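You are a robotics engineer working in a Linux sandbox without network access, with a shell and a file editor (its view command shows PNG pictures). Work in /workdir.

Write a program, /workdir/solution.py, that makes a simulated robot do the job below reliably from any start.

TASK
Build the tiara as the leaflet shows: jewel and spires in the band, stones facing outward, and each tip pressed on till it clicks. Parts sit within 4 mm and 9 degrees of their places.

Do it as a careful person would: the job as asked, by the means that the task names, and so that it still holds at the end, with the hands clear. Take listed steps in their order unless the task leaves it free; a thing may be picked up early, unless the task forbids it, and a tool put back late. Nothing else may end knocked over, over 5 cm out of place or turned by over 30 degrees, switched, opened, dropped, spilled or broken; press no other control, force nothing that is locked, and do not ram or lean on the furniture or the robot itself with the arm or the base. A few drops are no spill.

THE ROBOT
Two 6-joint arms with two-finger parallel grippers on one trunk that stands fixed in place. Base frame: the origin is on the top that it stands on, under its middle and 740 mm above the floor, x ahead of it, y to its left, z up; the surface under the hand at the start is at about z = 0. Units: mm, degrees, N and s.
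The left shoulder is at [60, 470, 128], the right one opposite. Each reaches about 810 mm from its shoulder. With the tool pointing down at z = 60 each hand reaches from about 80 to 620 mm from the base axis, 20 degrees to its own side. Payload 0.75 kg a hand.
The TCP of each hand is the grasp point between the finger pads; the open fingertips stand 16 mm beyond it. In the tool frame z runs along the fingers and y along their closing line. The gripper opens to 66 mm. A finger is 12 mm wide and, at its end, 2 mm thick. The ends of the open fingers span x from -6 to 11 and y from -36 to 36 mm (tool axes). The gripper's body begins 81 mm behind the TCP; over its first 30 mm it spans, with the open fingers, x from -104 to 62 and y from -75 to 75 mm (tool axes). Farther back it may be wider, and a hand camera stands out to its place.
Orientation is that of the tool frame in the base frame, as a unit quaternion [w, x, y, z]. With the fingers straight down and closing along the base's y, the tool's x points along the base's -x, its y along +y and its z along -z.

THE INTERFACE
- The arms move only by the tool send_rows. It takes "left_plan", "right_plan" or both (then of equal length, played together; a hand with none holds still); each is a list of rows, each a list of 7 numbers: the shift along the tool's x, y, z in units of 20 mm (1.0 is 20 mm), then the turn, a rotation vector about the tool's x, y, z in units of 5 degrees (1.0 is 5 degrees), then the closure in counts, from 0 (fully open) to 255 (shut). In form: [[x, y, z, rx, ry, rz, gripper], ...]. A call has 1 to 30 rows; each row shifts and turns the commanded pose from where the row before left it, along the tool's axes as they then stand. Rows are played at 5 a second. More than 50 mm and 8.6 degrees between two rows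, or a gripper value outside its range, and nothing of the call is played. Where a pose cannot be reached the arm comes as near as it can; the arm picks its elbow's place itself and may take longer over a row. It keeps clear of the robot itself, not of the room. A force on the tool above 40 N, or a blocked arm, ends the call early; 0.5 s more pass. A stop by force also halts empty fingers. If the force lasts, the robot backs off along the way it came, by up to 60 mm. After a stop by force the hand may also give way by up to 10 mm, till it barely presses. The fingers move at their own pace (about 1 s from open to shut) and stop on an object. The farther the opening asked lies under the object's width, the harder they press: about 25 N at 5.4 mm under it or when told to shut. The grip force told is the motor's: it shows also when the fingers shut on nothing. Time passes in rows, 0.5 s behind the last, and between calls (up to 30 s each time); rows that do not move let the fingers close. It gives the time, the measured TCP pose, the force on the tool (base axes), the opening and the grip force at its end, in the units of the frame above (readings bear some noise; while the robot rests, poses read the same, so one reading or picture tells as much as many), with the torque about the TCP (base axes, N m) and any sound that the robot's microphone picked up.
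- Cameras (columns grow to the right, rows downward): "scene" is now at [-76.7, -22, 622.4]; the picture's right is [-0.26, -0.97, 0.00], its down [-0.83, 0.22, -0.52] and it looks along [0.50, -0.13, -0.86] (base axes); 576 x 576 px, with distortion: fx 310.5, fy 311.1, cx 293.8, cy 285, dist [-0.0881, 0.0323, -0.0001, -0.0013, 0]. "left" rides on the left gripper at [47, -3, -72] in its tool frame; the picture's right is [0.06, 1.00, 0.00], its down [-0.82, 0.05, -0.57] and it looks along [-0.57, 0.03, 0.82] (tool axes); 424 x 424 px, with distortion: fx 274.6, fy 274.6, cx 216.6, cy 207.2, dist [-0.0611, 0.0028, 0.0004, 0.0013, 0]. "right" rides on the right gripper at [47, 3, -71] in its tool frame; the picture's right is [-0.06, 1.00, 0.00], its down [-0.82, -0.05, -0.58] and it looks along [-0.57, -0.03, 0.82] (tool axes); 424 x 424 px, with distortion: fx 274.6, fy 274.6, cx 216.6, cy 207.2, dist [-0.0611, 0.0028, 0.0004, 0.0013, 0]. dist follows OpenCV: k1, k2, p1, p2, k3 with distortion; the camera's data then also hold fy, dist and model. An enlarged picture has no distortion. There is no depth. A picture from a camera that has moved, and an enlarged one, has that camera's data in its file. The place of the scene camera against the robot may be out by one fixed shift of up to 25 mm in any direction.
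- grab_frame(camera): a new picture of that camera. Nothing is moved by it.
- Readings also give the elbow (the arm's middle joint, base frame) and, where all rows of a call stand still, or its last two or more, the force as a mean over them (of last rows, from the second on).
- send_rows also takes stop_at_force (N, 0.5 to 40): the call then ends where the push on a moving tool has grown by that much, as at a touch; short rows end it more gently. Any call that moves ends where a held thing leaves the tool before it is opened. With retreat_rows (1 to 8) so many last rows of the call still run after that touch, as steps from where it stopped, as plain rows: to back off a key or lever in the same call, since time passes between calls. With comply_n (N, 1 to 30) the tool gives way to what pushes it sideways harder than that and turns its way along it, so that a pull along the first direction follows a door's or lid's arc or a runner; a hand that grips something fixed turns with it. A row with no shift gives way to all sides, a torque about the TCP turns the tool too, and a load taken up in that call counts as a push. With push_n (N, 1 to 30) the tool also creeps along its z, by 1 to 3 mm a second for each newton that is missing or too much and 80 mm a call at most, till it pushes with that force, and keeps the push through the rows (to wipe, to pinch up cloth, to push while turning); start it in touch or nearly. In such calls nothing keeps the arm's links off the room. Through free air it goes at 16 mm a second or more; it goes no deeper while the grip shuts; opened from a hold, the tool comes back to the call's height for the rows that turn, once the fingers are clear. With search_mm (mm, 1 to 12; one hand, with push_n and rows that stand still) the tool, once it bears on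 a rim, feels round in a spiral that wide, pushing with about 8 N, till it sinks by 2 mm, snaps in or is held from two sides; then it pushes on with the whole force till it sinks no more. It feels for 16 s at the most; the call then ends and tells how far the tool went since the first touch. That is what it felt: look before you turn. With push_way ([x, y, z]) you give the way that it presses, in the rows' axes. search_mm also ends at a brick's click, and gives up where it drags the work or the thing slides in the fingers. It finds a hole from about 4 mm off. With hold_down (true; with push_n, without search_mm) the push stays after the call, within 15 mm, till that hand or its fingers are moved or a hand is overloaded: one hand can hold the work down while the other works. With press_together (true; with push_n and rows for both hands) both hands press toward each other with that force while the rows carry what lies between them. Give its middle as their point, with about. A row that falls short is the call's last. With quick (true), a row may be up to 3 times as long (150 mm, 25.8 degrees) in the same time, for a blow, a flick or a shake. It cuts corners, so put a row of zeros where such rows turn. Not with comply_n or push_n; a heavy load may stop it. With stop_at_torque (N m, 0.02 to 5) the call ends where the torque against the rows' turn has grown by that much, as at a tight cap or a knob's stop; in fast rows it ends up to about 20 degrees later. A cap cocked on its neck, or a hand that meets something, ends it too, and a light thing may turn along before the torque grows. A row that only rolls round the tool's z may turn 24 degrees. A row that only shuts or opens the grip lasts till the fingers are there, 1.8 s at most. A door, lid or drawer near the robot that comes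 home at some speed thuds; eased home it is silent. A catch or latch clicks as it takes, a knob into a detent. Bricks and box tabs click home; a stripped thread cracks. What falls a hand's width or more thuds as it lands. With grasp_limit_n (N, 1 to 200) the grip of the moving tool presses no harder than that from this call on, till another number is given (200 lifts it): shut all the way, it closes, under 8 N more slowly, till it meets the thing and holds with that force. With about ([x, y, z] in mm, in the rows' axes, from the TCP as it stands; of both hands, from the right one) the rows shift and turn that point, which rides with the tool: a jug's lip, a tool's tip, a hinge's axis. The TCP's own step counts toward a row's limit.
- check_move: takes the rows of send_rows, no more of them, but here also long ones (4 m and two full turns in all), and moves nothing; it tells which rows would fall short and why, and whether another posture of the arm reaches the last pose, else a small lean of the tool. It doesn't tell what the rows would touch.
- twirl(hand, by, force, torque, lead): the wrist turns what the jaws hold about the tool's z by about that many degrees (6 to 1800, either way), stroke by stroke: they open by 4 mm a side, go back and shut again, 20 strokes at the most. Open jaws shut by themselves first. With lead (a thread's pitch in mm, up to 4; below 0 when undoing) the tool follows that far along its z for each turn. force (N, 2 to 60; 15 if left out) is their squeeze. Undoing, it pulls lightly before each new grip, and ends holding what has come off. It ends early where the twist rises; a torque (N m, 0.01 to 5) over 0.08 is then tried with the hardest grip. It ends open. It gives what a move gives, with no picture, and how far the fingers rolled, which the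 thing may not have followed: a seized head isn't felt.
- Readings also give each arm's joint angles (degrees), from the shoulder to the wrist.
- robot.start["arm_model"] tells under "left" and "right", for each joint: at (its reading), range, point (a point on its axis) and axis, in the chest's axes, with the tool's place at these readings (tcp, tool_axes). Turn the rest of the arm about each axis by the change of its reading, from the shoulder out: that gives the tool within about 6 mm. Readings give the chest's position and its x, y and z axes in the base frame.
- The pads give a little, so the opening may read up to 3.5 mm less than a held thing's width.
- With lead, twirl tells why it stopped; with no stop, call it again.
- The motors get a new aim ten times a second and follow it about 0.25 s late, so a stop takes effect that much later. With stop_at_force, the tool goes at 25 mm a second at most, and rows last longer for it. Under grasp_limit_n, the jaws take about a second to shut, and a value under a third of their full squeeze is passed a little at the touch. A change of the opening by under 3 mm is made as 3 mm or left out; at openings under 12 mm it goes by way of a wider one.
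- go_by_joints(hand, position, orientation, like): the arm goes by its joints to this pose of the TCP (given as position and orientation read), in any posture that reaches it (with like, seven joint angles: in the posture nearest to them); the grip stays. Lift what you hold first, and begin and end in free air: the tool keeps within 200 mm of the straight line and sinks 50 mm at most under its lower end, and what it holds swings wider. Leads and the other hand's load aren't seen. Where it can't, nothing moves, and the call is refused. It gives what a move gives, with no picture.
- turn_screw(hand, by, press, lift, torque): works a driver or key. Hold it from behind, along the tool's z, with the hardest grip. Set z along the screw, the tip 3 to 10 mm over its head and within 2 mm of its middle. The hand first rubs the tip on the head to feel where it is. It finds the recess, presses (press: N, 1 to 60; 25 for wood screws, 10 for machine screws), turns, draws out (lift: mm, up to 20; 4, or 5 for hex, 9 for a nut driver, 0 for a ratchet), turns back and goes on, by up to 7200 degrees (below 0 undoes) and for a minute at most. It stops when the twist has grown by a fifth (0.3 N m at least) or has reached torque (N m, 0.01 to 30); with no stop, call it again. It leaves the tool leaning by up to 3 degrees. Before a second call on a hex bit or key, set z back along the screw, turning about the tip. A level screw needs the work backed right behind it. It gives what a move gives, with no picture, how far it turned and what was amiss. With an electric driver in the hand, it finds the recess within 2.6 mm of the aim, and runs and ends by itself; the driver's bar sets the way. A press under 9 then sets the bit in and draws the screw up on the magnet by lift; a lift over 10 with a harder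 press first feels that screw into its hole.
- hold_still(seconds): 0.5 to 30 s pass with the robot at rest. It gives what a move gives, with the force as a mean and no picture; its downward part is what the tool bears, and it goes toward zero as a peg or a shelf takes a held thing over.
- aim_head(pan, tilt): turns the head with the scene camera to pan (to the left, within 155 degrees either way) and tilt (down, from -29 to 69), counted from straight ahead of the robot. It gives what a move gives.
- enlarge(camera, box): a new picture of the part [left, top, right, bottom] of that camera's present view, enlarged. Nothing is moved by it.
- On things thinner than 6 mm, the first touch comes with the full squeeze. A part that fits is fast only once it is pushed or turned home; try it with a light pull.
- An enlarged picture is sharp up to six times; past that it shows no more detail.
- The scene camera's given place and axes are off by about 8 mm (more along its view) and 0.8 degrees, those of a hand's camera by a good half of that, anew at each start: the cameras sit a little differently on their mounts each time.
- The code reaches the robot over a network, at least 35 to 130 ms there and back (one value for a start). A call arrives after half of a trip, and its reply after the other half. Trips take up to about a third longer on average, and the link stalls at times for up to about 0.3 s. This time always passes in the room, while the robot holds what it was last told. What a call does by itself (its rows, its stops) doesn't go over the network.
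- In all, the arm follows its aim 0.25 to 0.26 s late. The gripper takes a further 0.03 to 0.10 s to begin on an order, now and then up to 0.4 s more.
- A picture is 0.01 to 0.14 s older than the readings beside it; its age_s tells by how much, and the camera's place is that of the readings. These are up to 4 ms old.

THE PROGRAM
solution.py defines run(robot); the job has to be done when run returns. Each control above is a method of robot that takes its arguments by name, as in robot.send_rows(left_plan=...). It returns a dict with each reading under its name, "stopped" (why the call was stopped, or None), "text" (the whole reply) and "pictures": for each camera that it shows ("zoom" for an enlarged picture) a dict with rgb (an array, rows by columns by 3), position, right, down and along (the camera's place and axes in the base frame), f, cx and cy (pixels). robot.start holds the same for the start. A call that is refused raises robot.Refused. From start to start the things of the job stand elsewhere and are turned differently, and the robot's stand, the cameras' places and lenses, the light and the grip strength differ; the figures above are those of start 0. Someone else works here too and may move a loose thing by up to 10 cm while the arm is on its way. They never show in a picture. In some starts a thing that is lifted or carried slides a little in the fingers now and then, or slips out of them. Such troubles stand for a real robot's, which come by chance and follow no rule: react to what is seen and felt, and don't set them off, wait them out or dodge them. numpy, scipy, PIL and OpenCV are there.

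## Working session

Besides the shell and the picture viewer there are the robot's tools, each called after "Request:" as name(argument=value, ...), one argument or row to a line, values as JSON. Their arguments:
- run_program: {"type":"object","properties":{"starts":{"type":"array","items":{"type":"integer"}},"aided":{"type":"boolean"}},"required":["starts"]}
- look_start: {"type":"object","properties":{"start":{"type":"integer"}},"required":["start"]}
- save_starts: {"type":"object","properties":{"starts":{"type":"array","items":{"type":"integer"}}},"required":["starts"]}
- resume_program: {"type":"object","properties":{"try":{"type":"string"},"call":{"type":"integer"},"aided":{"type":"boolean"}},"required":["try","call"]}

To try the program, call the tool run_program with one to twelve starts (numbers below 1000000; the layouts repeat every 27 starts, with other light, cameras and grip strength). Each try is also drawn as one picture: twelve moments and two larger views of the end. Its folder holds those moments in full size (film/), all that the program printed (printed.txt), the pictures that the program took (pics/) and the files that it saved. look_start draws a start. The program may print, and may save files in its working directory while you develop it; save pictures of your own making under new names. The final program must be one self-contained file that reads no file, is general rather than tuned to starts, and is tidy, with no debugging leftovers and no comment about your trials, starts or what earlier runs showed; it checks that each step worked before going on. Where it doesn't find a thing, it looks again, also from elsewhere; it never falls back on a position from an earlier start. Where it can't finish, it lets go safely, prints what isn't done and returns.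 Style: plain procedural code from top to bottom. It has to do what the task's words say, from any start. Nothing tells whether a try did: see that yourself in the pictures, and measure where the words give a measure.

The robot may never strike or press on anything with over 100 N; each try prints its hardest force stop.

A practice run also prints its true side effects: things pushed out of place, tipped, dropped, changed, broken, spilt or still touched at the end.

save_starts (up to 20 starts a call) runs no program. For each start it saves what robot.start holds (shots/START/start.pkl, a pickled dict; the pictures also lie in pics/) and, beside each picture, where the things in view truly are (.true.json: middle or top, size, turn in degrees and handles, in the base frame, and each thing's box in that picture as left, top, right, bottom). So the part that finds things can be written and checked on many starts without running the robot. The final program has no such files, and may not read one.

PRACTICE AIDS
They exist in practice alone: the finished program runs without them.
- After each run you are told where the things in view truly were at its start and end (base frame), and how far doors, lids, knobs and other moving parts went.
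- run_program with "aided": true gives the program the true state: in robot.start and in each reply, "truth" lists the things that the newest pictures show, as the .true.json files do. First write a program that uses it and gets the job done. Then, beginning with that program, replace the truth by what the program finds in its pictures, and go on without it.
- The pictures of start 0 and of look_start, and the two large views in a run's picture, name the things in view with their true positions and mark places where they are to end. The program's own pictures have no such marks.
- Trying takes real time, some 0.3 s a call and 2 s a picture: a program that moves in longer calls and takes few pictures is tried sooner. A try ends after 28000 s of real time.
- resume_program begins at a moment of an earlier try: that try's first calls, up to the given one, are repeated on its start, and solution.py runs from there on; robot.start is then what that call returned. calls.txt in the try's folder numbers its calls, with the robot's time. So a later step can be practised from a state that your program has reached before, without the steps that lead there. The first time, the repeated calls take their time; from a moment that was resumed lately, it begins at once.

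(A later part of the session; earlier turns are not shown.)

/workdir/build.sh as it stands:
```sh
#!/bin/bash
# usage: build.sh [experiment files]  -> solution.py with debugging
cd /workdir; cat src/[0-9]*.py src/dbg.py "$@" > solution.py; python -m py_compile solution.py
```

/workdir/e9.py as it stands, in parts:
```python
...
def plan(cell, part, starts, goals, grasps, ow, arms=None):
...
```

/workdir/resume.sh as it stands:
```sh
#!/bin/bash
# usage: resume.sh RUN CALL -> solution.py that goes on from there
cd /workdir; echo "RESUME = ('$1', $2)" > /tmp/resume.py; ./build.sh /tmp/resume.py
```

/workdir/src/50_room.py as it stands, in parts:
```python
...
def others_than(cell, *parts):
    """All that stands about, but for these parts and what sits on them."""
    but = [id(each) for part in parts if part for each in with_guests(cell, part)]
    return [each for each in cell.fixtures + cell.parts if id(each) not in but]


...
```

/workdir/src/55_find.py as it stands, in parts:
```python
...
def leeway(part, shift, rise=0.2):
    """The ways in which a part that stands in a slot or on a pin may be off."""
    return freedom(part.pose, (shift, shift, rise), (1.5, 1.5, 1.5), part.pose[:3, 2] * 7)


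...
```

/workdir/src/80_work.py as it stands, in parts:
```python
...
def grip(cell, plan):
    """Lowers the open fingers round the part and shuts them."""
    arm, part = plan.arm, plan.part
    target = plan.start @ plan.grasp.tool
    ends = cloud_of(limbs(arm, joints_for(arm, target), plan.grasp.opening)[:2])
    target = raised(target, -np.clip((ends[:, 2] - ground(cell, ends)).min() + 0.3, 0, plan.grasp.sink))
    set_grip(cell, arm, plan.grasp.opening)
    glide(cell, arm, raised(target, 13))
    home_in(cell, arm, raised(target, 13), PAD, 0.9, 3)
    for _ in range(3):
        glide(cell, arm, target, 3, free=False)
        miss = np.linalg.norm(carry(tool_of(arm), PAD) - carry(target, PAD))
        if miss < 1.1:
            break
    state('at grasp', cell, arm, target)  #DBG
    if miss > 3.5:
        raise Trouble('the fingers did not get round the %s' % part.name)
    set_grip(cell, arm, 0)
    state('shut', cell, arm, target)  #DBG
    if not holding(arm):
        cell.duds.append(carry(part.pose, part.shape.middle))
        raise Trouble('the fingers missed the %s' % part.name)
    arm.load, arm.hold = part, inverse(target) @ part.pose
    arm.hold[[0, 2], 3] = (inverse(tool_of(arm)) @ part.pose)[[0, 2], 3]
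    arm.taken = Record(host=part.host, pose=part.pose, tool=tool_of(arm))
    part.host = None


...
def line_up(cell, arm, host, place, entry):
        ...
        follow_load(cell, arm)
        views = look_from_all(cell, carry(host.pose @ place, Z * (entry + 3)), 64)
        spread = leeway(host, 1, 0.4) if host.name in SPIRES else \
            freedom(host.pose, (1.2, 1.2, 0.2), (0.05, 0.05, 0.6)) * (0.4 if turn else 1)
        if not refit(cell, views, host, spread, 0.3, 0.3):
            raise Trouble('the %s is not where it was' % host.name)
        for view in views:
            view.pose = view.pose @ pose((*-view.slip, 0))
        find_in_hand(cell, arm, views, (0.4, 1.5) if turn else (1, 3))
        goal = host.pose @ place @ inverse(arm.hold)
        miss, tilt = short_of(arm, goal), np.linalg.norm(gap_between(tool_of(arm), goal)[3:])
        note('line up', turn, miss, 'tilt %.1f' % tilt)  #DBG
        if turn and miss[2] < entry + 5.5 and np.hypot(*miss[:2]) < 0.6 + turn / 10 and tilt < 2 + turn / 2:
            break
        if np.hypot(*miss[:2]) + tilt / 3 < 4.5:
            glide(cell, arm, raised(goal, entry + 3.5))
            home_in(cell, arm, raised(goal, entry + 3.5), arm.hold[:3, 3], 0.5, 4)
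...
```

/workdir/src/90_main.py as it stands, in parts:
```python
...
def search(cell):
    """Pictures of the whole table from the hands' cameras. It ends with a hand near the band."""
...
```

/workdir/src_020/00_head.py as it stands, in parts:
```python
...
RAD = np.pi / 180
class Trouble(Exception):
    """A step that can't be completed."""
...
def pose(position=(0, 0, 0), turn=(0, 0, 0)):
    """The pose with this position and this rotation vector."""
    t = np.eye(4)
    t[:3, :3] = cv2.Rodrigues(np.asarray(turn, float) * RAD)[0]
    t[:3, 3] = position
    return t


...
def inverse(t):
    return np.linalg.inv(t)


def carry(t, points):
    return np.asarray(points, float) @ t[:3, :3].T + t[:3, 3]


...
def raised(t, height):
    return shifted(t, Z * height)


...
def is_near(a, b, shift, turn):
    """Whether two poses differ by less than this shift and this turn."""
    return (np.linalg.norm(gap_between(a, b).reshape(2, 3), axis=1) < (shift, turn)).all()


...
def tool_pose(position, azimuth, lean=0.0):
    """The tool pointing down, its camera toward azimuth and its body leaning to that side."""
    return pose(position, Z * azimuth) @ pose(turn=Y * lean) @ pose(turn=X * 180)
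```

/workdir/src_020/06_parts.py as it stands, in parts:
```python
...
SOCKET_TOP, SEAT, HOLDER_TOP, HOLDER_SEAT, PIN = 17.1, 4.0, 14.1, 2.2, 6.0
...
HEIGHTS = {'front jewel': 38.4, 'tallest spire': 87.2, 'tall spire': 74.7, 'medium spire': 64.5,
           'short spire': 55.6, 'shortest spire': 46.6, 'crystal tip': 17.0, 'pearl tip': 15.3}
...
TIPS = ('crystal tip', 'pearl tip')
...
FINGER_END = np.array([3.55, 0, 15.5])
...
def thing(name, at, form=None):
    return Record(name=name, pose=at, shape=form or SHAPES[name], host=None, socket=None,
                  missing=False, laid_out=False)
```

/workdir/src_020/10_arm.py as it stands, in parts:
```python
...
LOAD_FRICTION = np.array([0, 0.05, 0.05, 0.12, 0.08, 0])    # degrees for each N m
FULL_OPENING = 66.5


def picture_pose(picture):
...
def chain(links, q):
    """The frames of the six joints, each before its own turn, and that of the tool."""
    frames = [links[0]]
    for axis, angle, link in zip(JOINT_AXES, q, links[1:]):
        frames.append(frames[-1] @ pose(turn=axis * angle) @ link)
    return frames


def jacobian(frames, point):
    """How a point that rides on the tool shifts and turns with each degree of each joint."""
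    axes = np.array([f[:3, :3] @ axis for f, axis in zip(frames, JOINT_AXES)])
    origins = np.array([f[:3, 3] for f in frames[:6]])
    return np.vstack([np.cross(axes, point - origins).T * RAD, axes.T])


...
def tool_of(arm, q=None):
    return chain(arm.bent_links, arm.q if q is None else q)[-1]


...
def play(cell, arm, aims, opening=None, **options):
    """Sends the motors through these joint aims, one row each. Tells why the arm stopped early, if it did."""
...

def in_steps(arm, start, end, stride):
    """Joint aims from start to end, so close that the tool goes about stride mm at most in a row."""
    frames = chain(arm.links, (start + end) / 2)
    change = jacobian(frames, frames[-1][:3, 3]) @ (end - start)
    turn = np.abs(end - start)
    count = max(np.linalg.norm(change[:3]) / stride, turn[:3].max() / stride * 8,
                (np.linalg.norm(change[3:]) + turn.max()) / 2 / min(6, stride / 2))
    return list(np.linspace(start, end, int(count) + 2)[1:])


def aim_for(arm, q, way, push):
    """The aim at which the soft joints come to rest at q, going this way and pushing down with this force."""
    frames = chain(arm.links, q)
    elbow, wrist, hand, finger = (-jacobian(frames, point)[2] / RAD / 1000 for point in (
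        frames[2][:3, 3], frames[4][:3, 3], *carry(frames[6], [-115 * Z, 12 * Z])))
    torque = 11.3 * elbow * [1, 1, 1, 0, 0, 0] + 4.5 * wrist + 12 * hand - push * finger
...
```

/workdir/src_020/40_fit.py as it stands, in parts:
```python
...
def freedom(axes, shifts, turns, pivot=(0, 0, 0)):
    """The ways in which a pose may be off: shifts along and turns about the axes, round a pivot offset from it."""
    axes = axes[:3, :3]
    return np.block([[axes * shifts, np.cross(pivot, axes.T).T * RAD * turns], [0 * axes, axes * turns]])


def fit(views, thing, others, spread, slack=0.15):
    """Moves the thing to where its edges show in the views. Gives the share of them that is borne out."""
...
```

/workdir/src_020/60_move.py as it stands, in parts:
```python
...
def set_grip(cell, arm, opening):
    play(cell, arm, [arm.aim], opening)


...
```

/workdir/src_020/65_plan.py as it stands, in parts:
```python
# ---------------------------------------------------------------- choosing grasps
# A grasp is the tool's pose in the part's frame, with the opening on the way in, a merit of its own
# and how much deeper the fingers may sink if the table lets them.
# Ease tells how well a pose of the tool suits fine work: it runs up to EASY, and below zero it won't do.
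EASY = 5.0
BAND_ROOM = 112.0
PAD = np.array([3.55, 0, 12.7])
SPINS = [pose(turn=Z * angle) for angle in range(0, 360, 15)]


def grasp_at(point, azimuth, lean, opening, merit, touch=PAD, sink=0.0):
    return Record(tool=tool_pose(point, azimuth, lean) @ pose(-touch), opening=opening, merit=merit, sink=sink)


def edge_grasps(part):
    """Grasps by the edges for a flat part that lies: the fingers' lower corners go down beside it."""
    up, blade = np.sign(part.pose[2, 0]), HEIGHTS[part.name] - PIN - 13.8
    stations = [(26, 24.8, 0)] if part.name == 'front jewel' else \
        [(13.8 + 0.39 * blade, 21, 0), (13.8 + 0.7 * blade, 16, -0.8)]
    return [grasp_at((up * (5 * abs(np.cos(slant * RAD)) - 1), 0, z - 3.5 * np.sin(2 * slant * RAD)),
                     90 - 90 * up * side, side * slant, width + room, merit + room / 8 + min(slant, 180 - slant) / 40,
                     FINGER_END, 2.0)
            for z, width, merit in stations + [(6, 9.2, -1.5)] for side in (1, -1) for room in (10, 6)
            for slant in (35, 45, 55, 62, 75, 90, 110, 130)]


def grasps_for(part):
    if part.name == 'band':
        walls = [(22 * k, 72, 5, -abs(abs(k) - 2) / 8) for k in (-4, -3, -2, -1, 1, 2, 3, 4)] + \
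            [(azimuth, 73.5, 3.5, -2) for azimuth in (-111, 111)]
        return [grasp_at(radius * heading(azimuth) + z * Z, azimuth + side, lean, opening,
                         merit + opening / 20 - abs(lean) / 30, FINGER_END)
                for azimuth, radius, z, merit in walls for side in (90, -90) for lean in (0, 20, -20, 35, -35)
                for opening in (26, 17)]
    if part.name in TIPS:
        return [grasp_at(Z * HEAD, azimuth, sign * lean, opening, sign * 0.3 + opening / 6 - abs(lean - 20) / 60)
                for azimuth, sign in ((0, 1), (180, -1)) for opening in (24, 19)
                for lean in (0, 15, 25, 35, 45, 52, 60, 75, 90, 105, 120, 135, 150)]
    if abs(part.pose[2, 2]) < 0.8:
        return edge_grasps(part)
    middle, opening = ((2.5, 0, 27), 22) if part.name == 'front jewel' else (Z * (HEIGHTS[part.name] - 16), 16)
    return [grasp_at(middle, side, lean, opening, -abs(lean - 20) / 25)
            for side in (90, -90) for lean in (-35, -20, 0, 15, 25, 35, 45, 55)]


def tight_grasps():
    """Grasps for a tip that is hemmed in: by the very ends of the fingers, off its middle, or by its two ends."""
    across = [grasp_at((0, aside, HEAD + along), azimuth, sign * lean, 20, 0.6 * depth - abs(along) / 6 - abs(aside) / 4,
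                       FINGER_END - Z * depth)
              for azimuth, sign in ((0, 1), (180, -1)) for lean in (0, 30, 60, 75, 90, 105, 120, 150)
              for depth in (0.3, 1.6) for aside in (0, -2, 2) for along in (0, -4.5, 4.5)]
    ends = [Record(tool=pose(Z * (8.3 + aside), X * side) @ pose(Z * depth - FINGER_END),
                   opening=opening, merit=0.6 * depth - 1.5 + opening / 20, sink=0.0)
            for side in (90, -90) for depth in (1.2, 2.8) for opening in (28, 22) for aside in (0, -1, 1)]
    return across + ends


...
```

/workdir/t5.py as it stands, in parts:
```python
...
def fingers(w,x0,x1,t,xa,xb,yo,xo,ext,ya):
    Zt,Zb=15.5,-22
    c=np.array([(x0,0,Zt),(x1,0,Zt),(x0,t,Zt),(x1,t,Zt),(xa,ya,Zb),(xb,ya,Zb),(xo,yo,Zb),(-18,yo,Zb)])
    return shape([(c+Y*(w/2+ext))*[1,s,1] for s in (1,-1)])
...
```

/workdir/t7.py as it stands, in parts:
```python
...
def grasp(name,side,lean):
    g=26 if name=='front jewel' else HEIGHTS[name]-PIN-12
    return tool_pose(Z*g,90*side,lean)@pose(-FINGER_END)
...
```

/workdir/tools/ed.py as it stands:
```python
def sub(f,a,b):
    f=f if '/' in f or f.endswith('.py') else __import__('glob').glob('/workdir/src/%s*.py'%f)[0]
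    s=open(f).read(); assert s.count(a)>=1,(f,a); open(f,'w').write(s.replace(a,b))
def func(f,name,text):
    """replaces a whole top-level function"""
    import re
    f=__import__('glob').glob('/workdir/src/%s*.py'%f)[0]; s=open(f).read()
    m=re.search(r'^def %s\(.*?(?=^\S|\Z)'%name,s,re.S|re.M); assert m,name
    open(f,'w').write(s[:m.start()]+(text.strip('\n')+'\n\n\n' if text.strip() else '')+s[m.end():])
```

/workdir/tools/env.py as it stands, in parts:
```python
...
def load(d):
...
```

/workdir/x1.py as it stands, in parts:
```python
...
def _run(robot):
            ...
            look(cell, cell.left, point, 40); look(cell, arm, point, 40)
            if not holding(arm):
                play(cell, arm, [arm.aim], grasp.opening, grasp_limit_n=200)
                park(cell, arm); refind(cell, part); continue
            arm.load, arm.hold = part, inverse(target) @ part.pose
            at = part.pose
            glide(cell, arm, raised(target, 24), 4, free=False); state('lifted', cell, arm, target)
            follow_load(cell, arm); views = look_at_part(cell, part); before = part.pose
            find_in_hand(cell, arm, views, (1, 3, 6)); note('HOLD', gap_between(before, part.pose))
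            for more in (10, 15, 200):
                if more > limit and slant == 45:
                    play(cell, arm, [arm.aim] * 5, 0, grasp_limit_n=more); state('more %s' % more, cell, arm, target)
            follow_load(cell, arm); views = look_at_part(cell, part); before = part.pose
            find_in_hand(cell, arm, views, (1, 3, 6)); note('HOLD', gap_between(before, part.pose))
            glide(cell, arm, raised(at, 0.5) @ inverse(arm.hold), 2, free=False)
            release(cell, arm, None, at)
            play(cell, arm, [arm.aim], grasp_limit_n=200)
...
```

View /workdir/v/s.png

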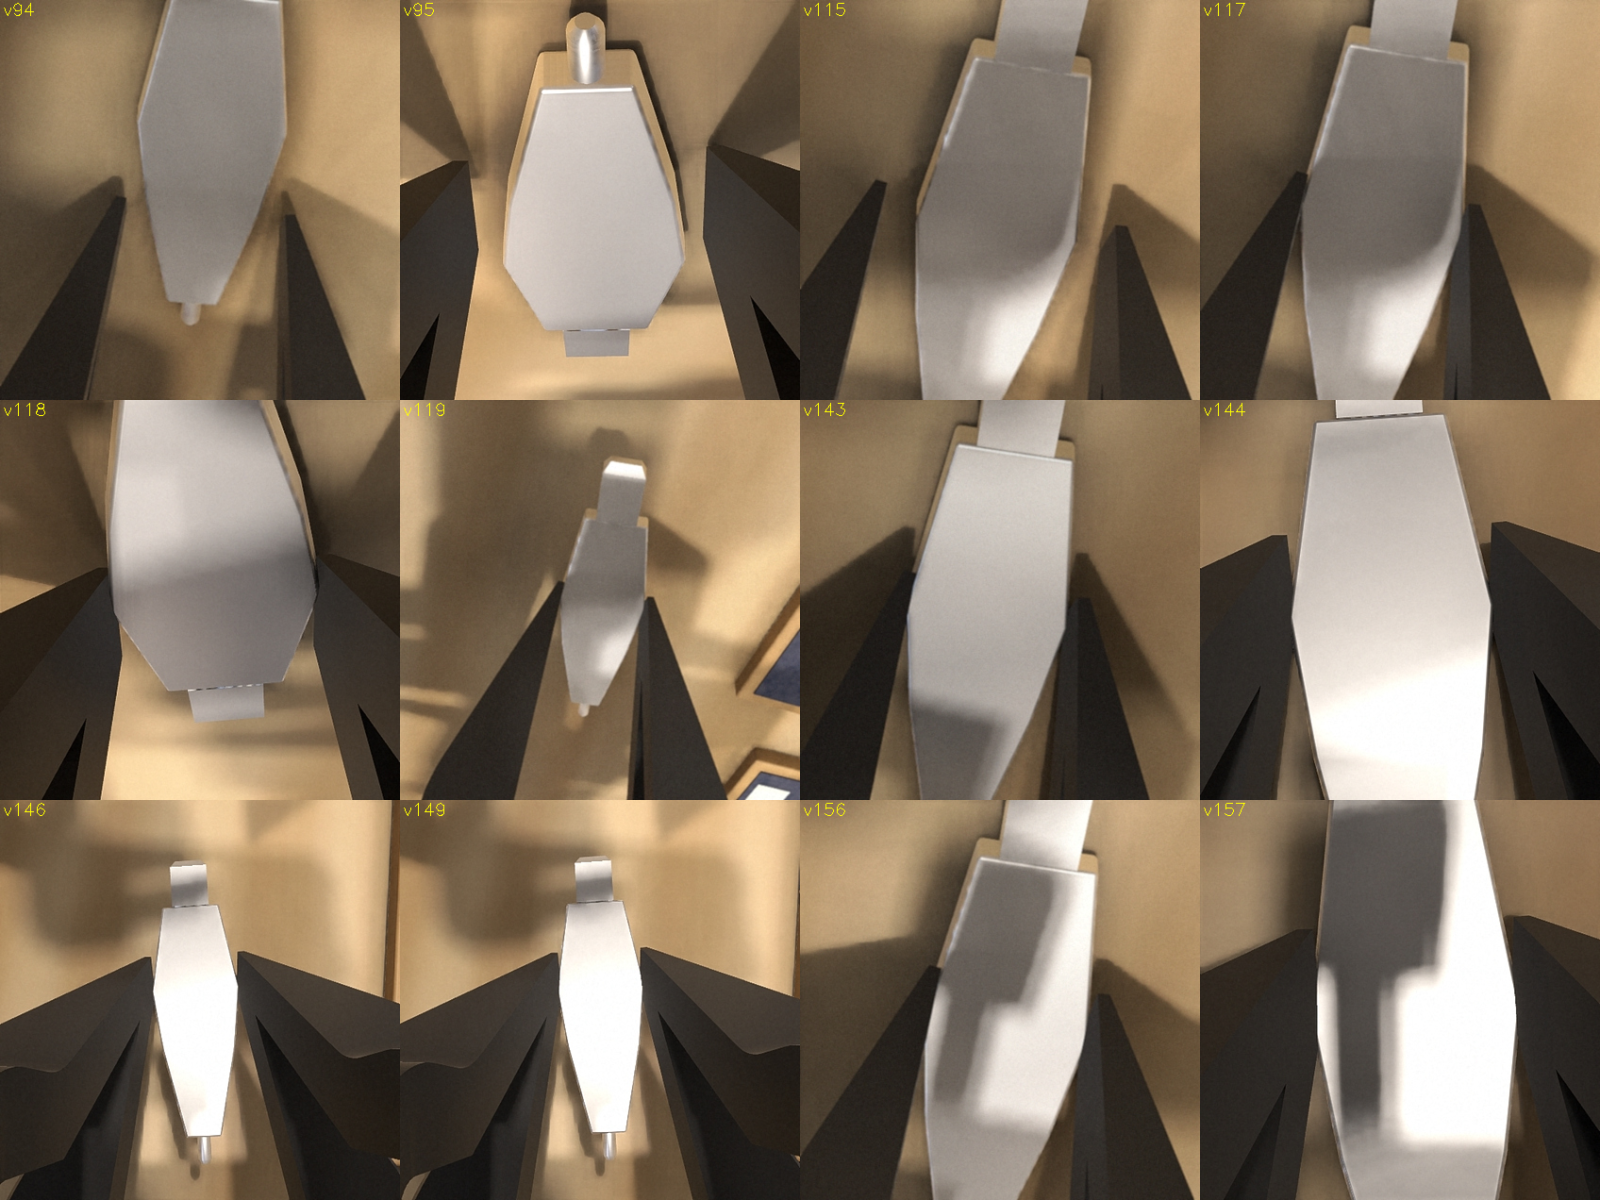

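```bash
cd /workdir; export OMP_NUM_THREADS=1; python - <<'E'
import re,glob,json
for d in sorted(glob.glob('runs/019*')+glob.glob('runs/020*')+glob.glob('runs/021*')):
    try: L=open(d+'/notes.txt').read().split('\n')
    except: continue
    out=[]
    for l in L:
        if ' PLAN ' in l: name=l.split('PLAN ')[1][:12]; first=True
        m=re.search(r'line up 0 \[(.*?)\] tilt (\S+)',l)
        if m and first:
            first=False
            v=[float(x) for x in m.group(1).split()]; z=v[2]-(14 if 'tip' in name or 'crystal' in name else 21.1)
            if abs(z)>2.6 or (v[0]**2+v[1]**2)**.5>3.5 or float(m.group(2))>6: out.append('%s %s (%.1f %.1f %.1f) t%s'%(l.split()[0],name,v[0],v[1],z,m.group(2)))
    print(d[5:],out)
for t in json.load(open(glob.glob('shots/0/pics/*scene.true.json')[0]))['things'][:4]: print(t)
E
```

```text
019_start31 ['[166 tallest spir (-3.0 1.6 -2.8) t1.5', '[541 crystal tip  (-0.1 0.2 -3.5) t2.0']
019_start32 ['[129 front jewel  (0.7 -0.5 -3.6) t1.3', '[465 tall spire l (-3.9 -1.0 -1.4) t1.7', '[546 medium spire (4.0 1.4 -2.0) t0.9', '[723 shortest spi (0.6 0.0 -2.7) t1.9', '[872 crystal tip  (-0.5 1.7 3.1) t2.4']
019_start33 []
019_start34 []
019_start36 ['[713 crystal tip  (-2.0 4.4 0.9) t1.8']
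019_start38 []
019_start39 []
019_start41 []
020_start33 []
020_start34 ['[215 tallest spir (-3.5 3.2 -2.1) t1.6', '[340 medium spire (-3.0 1.1 -2.8) t0.6']
020_start39 ['[217 tallest spir (-0.9 -1.7 -2.9) t0.8', '[411 medium spire (-1.2 0.7 -2.9) t1.2']
020_start41 ['[421 medium spire (0.0 -0.2 -4.4) t2.0', '[478 short spire  (-7.2 1.9 -0.1) t1.4', '[876 crystal tip  (-0.3 1.2 3.0) t7.6', '[1418 crystal tip  (1.1 0.7 2.9) t1.5']
020_start42 []
020_start43 ['[203 tallest spir (-3.0 2.1 -4.6) t0.8']
021_start41 ['[620 tall spire r (1.9 -0.4 -9.3) t2.9', '[1150 tall spire r (-1.7 0.8 -2.0) t7.8']
{'name': 'tiara band', 'centre': [391.0, -130.0, 17.0], 'size': [154.0, 150.0, 17.0], 'yaw': -169.0, 'tilt': 0, 'foot_top_z': [8.0, 25.0], 'box': [251, 212, 316, 263]}
{'name': 'front jewel', 'centre': [256.0, 131.0, 29.0], 'size': [25.0, 9.0, 38.0], 'yaw': -92.0, 'tilt': 2, 'foot_top_z': [10.0, 49.0], 'box': [168, 300, 181, 308]}
{'name': 'shortest spire', 'centre': [256.0, 37.0, 33.0], 'size': [21.0, 4.0, 46.0], 'yaw': -92.0, 'tilt': 0, 'foot_top_z': [10.0, 57.0], 'box': [214, 289, 225, 300]}
{'name': 'short spire', 'centre': [324.0, 35.0, 38.0], 'size': [21.0, 4.0, 56.0], 'yaw': -92.0, 'tilt': 0, 'foot_top_z': [10.0, 66.0], 'box': [211, 261, 220, 274]}
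```

```bash
cd /workdir; export OMP_NUM_THREADS=1; cat > e.py <<'E'
exec(open('/workdir/tools/ed.py').read())
sub('65','''# A grasp is the tool's pose in the part's frame, with the opening on the way in, a merit of its own
# and how much deeper the fingers may sink if the table lets them.''','''# A grasp is the tool's pose in the part's frame, with the opening on the way in, a merit of its own,
# how much deeper the fingers may sink if the table lets them, and the limit of their squeeze in newtons.''')
func('65','grasp_at','''
def grasp_at(point, azimuth, lean, opening, merit, touch=PAD, sink=0.0, squeeze=FULL_SQUEEZE):
    return Record(tool=tool_pose(point, azimuth, lean) @ pose(-touch), opening=opening, merit=merit, sink=sink,
                  squeeze=squeeze)
''')
sub('65','''BAND_ROOM = 112.0
''','''BAND_ROOM = 112.0
FULL_SQUEEZE = 200
''')
func('65','edge_grasps','''
def edge_grasps(part):
    """Light grasps by the edges for a flat part that lies: the fingers' lower corners go down beside it.

    Slanting fingers hold only where it is widest; elsewhere they would wedge it out.
    """
    up, blade = np.sign(part.pose[2, 0]), HEIGHTS[part.name] - PIN - 13.8
    slanting, square = (35, 45, 55, 62, 75, 90, 110, 130), (75, 90, 105)
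    stations = [(26, 24.8, 0, slanting)] if part.name == 'front jewel' else \\
        [(13.8 + 0.39 * blade, 21, 0, slanting), (13.8 + 0.7 * blade, 16, -2.5, square)]
    return [grasp_at((up * (5 * abs(np.cos(slant * RAD)) - 1), 0, z - 3.5 * np.sin(2 * slant * RAD)),
                     90 - 90 * up * side, side * slant, width + room, merit + room / 8 + min(slant, 180 - slant) / 40,
                     FINGER_END, 2.0, 7)
            for z, width, merit, slants in stations + [(6, 9.2, -1.5, square)] for side in (1, -1) for room in (10, 6)
            for slant in slants]
''')
sub('65','''    middle, opening = ((2.5, 0, 27), 22) if part.name == 'front jewel' else (Z * (HEIGHTS[part.name] - 16), 16)
    return [grasp_at(middle, side, lean, opening, -abs(lean - 20) / 25)
            for side''','''    stations = [((2.5, 0, 27), 22, 0)] if part.name == 'front jewel' else \\
        [(Z * (HEIGHTS[part.name] - depth), 16, merit) for depth, merit in ((23, 1), (16, 0))]
    return [grasp_at(point, side, lean, opening, merit - abs(lean - 20) / 25)
            for point, opening, merit in stations for side''')
sub('65','''merit=0.6 * depth - 1.5 + opening / 20, sink=0.0)''','''merit=0.6 * depth - 1.5 + opening / 20, sink=0.0, squeeze=FULL_SQUEEZE)''')
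sub('80',""".min() + 0.3, 0,""",""".min() - 0.3, 0,""")
sub('80','''    set_grip(cell, arm, 0)
''','''    play(cell, arm, [arm.aim] * 7, 0, grasp_limit_n=plan.grasp.squeeze)
''')
func('80','find_in_hand','''
def find_in_hand(cell, arm, views, guesses):
    """Notes how the load sits in the fingers. Each guess is how far it has slid down, and a share of its leeway."""
    part, tool = arm.load, tool_of(arm)
    turns = (1.5, 4 if part.name in TIPS else 2, 1.5)
    spread = freedom(tool, (1, 0.4, 1), turns, carry(tool, PAD) - part.pose[:3, 3])
    trials = [thing(part.name, raised(part.pose, -drop)) for drop, _ in guesses]
    scores = [fit(views, trial, others_than(cell, part), spread * share, 0.04) - share / 100 - drop / 300
              for trial, (drop, share) in zip(trials, guesses)]
    if max(scores) < 0.3:
        raise Trouble('the %s is not held as it was' % part.name)
    part.pose = trials[np.argmax(scores)].pose
    arm.hold = inverse(tool) @ part.pose
''')
sub('80','''(0.4, 1.5) if turn else (1, 3))''','''[(0, 0.4), (0, 1.5), (4, 2)] if turn else [(0, 1), (0, 3), (4, 2), (9, 2)])''')
func('10','in_steps','''
def in_steps(arm, start, end, stride):
    """Joint aims from start to end, so close that the tool goes about stride mm at most in a row."""
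    frames = chain(arm.links, (start + end) / 2)
    change = jacobian(frames, frames[-1][:3, 3]) @ (end - start)
    turn = np.abs(end - start)
    count = int(max(np.linalg.norm(change[:3]) / stride, turn[:3].max() / stride * 8,
                    (np.linalg.norm(change[3:]) + turn.max()) / 2 / min(6, stride / 2))) + 1
    while True:
        aims = np.linspace(start, end, count + 1)
        tools = [chain(arm.links, aim)[-1] for aim in aims]
        if all(is_near(before, after, *ROW_LIMITS) for before, after in zip(tools, tools[1:])):
            return list(aims[1:])
        count += 1
''')
sub('10','''FULL_OPENING = 66.5
''','''FULL_OPENING = 66.5
ROW_LIMITS = (46, 8)
''')
E
python e.py; grep -n "stations for side" -A1 src/65_plan.py
./resume.sh 019_start41 451
```

```text
51:            for point, opening, merit in stations for side in (90, -90) for lean in (-35, -20, 0, 15, 25, 35, 45, 55)]
52-
```

Request:
resume_program(
  try="019_start41",
  call=451,
)

```text
start 41: the program ran to its end; ended at 1680 s after 1027 calls; force stops 0; side effects: none; picture: runs/024_start41/film.png
truly, at the start (base frame, mm): tiara band middle [325.0, -156.0, 17.0], turned -12.0 degrees; front jewel middle [262.0, 74.0, 29.0], turned -91.0 degrees; shortest spire middle [264.0, -20.0, 33.0], turned -91.0 degrees; short spire middle [332.0, -20.0, 38.0], turned -91.0 degrees; medium spire middle [333.0, 74.0, 42.0], turned -91.0 degrees; tall spire middle [401.0, 73.0, 47.0], turned -91.0 degrees; tallest spire middle [267.0, 121.0, 53.0], turned -91.0 degrees; tall spire middle [402.0, 120.0, 47.0], turned -91.0 degrees; medium spire middle [333.0, 27.0, 42.0], turned -91.0 degrees; short spire middle [265.0, 27.0, 38.0], turned -91.0 degrees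; shortest spire middle [334.0, 121.0, 33.0], turned -91.0 degrees; crystal tip middle [146.0, -114.0, 7.0], turned -52.0 degrees; pearl tip middle [268.0, -321.0, 16.0], turned -41.0 degrees; crystal tip middle [438.0, -312.0, 7.0], turned 31.0 degrees; pearl tip middle [408.0, -393.0, 15.0], turned -52.0 degrees; crystal tip middle [480.0, -330.0, 7.0], turned -112.0 degrees
truly, at the end (base frame, mm): tiara band middle [313.0, -188.0, 17.0], turned -74.0 degrees; front jewel middle [243.0, -208.0, 32.0], turned -76.0 degrees; shortest spire middle [302.0, -116.0, 36.0], turned -163.0 degrees; short spire middle [277.0, -130.0, 40.0], turned -141.0 degrees; medium spire middle [260.0, -151.0, 45.0], turned -119.0 degrees; tall spire middle [252.0, -177.0, 50.0], turned -97.0 degrees; tallest spire middle [254.0, -205.0, 56.0], turned -75.0 degrees; tall spire middle [266.0, -229.0, 50.0], turned -52.0 degrees; medium spire middle [287.0, -247.0, 45.0], turned -30.0 degrees; short spire middle [313.0, -256.0, 40.0], turned -9.0 degrees; shortest spire middle [340.0, -255.0, 36.0], turned 13.0 degrees; crystal tip middle [287.0, -247.0, 80.0], turned -50.0 degrees; pearl tip middle [266.0, -229.0, 89.0], turned -40.0 degrees; crystal tip middle [340.0, -255.0, 62.0], turned -67.0 degrees; pearl tip middle [277.0, -130.0, 70.0], turned -146.0 degrees; crystal tip middle [254.0, -205.0, 102.0], turned -50.0 degrees
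The tiara is built.
```

```bash
cd /workdir; grep -E "PLAN|TROUBLE|LACK|SITS False" runs/024_start41/notes.txt | cut -c1-100 | head -32; tail -1 runs/024_start41/notes.txt; python - <<'E'
import cv2
im=cv2.imread('runs/024_start41/film.png'); cv2.imwrite('v/s.png',im[600:])
E
```

```text
[591 v101] PLAN tall spire right ease 3.0 opening 16 lean [45, 45] [404.9  116.57  10.04] [ 270.14 -
[624 v113] PLAN tall spire right ease 3.0 opening 19.2 lean [0, 0] [390.85 -22.96  10.44] [184.06 -1
[645 v116] PLAN tall spire right ease 0.6 opening 27 lean [28, 62] [184.06 -16.13   1.95] [ 255.76 -
[691 v131] PLAN medium spire right ease 5.0 opening 16 lean [25, 25] [336.45  23.07  10.18] [ 290.87
[735 v146] PLAN medium spire left ease 3.2 opening 16 lean [55, 55] [336.37  68.63  10.17] [ 263.63 
[784 v162] PLAN short spire right ease 5.0 opening 16 lean [14, 15] [265.71  18.4   10.15] [ 316.71 
[836 v181] PLAN short spire right ease 3.9 opening 16 lean [0, 0] [332.67 -24.69  10.11] [ 280.71 -1
[871 v193] PLAN shortest spire right ease 4.2 opening 16 lean [35, 35] [335.4  115.2   10.09] [ 343.
[904 v205] PLAN shortest spire right ease 4.8 opening 16 lean [0, 0] [264.21 -26.    10.15] [ 304.61
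[997 v272] PLAN crystal tip right ease 3.6 opening 24 lean [37, 51] [ 486.33 -323.36    7.1 ] [ 257.
[1041 v284] PLAN crystal tip right ease 3.1 opening 24 lean [29, 59] [ 145.02 -108.43    6.84] [ 290
[1083 v296] PLAN crystal tip right ease 2.2 opening 24 lean [44, 45] [ 286.87 -392.09   25.53] [ 338
[1103 v299] PLAN crystal tip right ease 3.6 opening 24 lean [38, 51] [ 338.3  -343.8    14.92] [ 263
[1142 v311] PLAN crystal tip right ease 1.5 opening 19 lean [21, 15] [ 445.47 -320.25    6.91] [ 347
[1164 v314] PLAN crystal tip right ease 4.0 opening 24 lean [45, 43] [ 347.3  -384.8    14.92] [ 343
[1202 v326] PLAN crystal tip right ease 2.2 opening 19 lean [21, 15] [ 213.73 -467.5     6.92] [ 347
[1223 v329] PLAN crystal tip right ease 4.0 opening 24 lean [45, 44] [ 347.3  -384.8    14.92] [ 305
[1264 v341] PLAN pearl tip right ease 5.0 opening 24 lean [15, 15] [ 271.81 -321.66    7.91] [ 270.3
[1305 v353] PLAN pearl tip right ease 5.0 opening 24 lean [15, 14] [ 247.64 -519.95   -0.58] [ 255.7
[1343 v365] PLAN pearl tip right ease 5.0 opening 24 lean [15, 14] [ 459.61 -376.83   -0.63] [ 316.1
[1384 v377] PLAN pearl tip right ease 2.7 opening 24 lean [45, 44] [ 416.87 -388.08   15.1 ] [ 281.3
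real 1277 s
```

View /workdir/v/s.png

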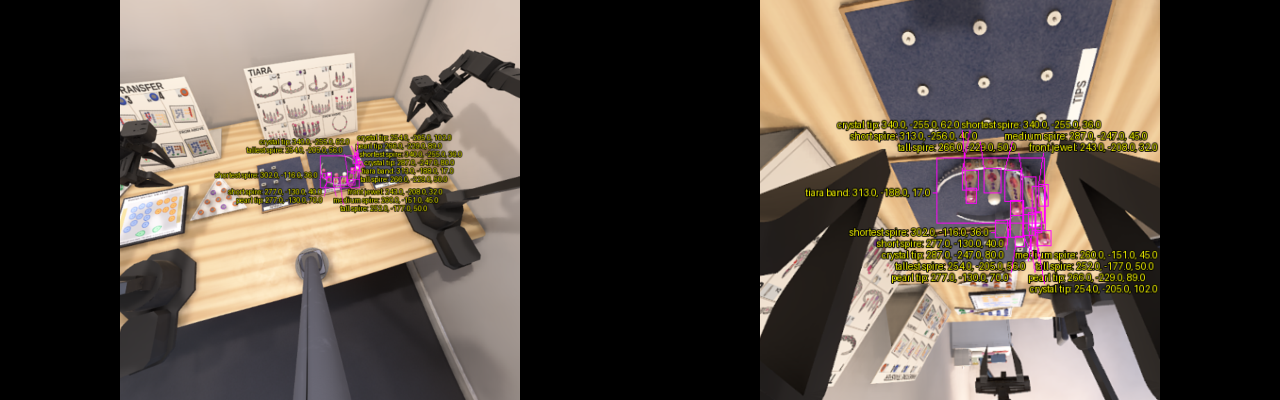

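```bash
cd /workdir; ./build.sh; rm -rf src_025; cp -r src src_025; tail -2 solution.py; df -h /workdir | tail -1; du -sh runs
```

```text
    finally:
        dump(DBG.cell)
/dev/vda        252G  6.3G   75G   8% /
4.8G	runs
```

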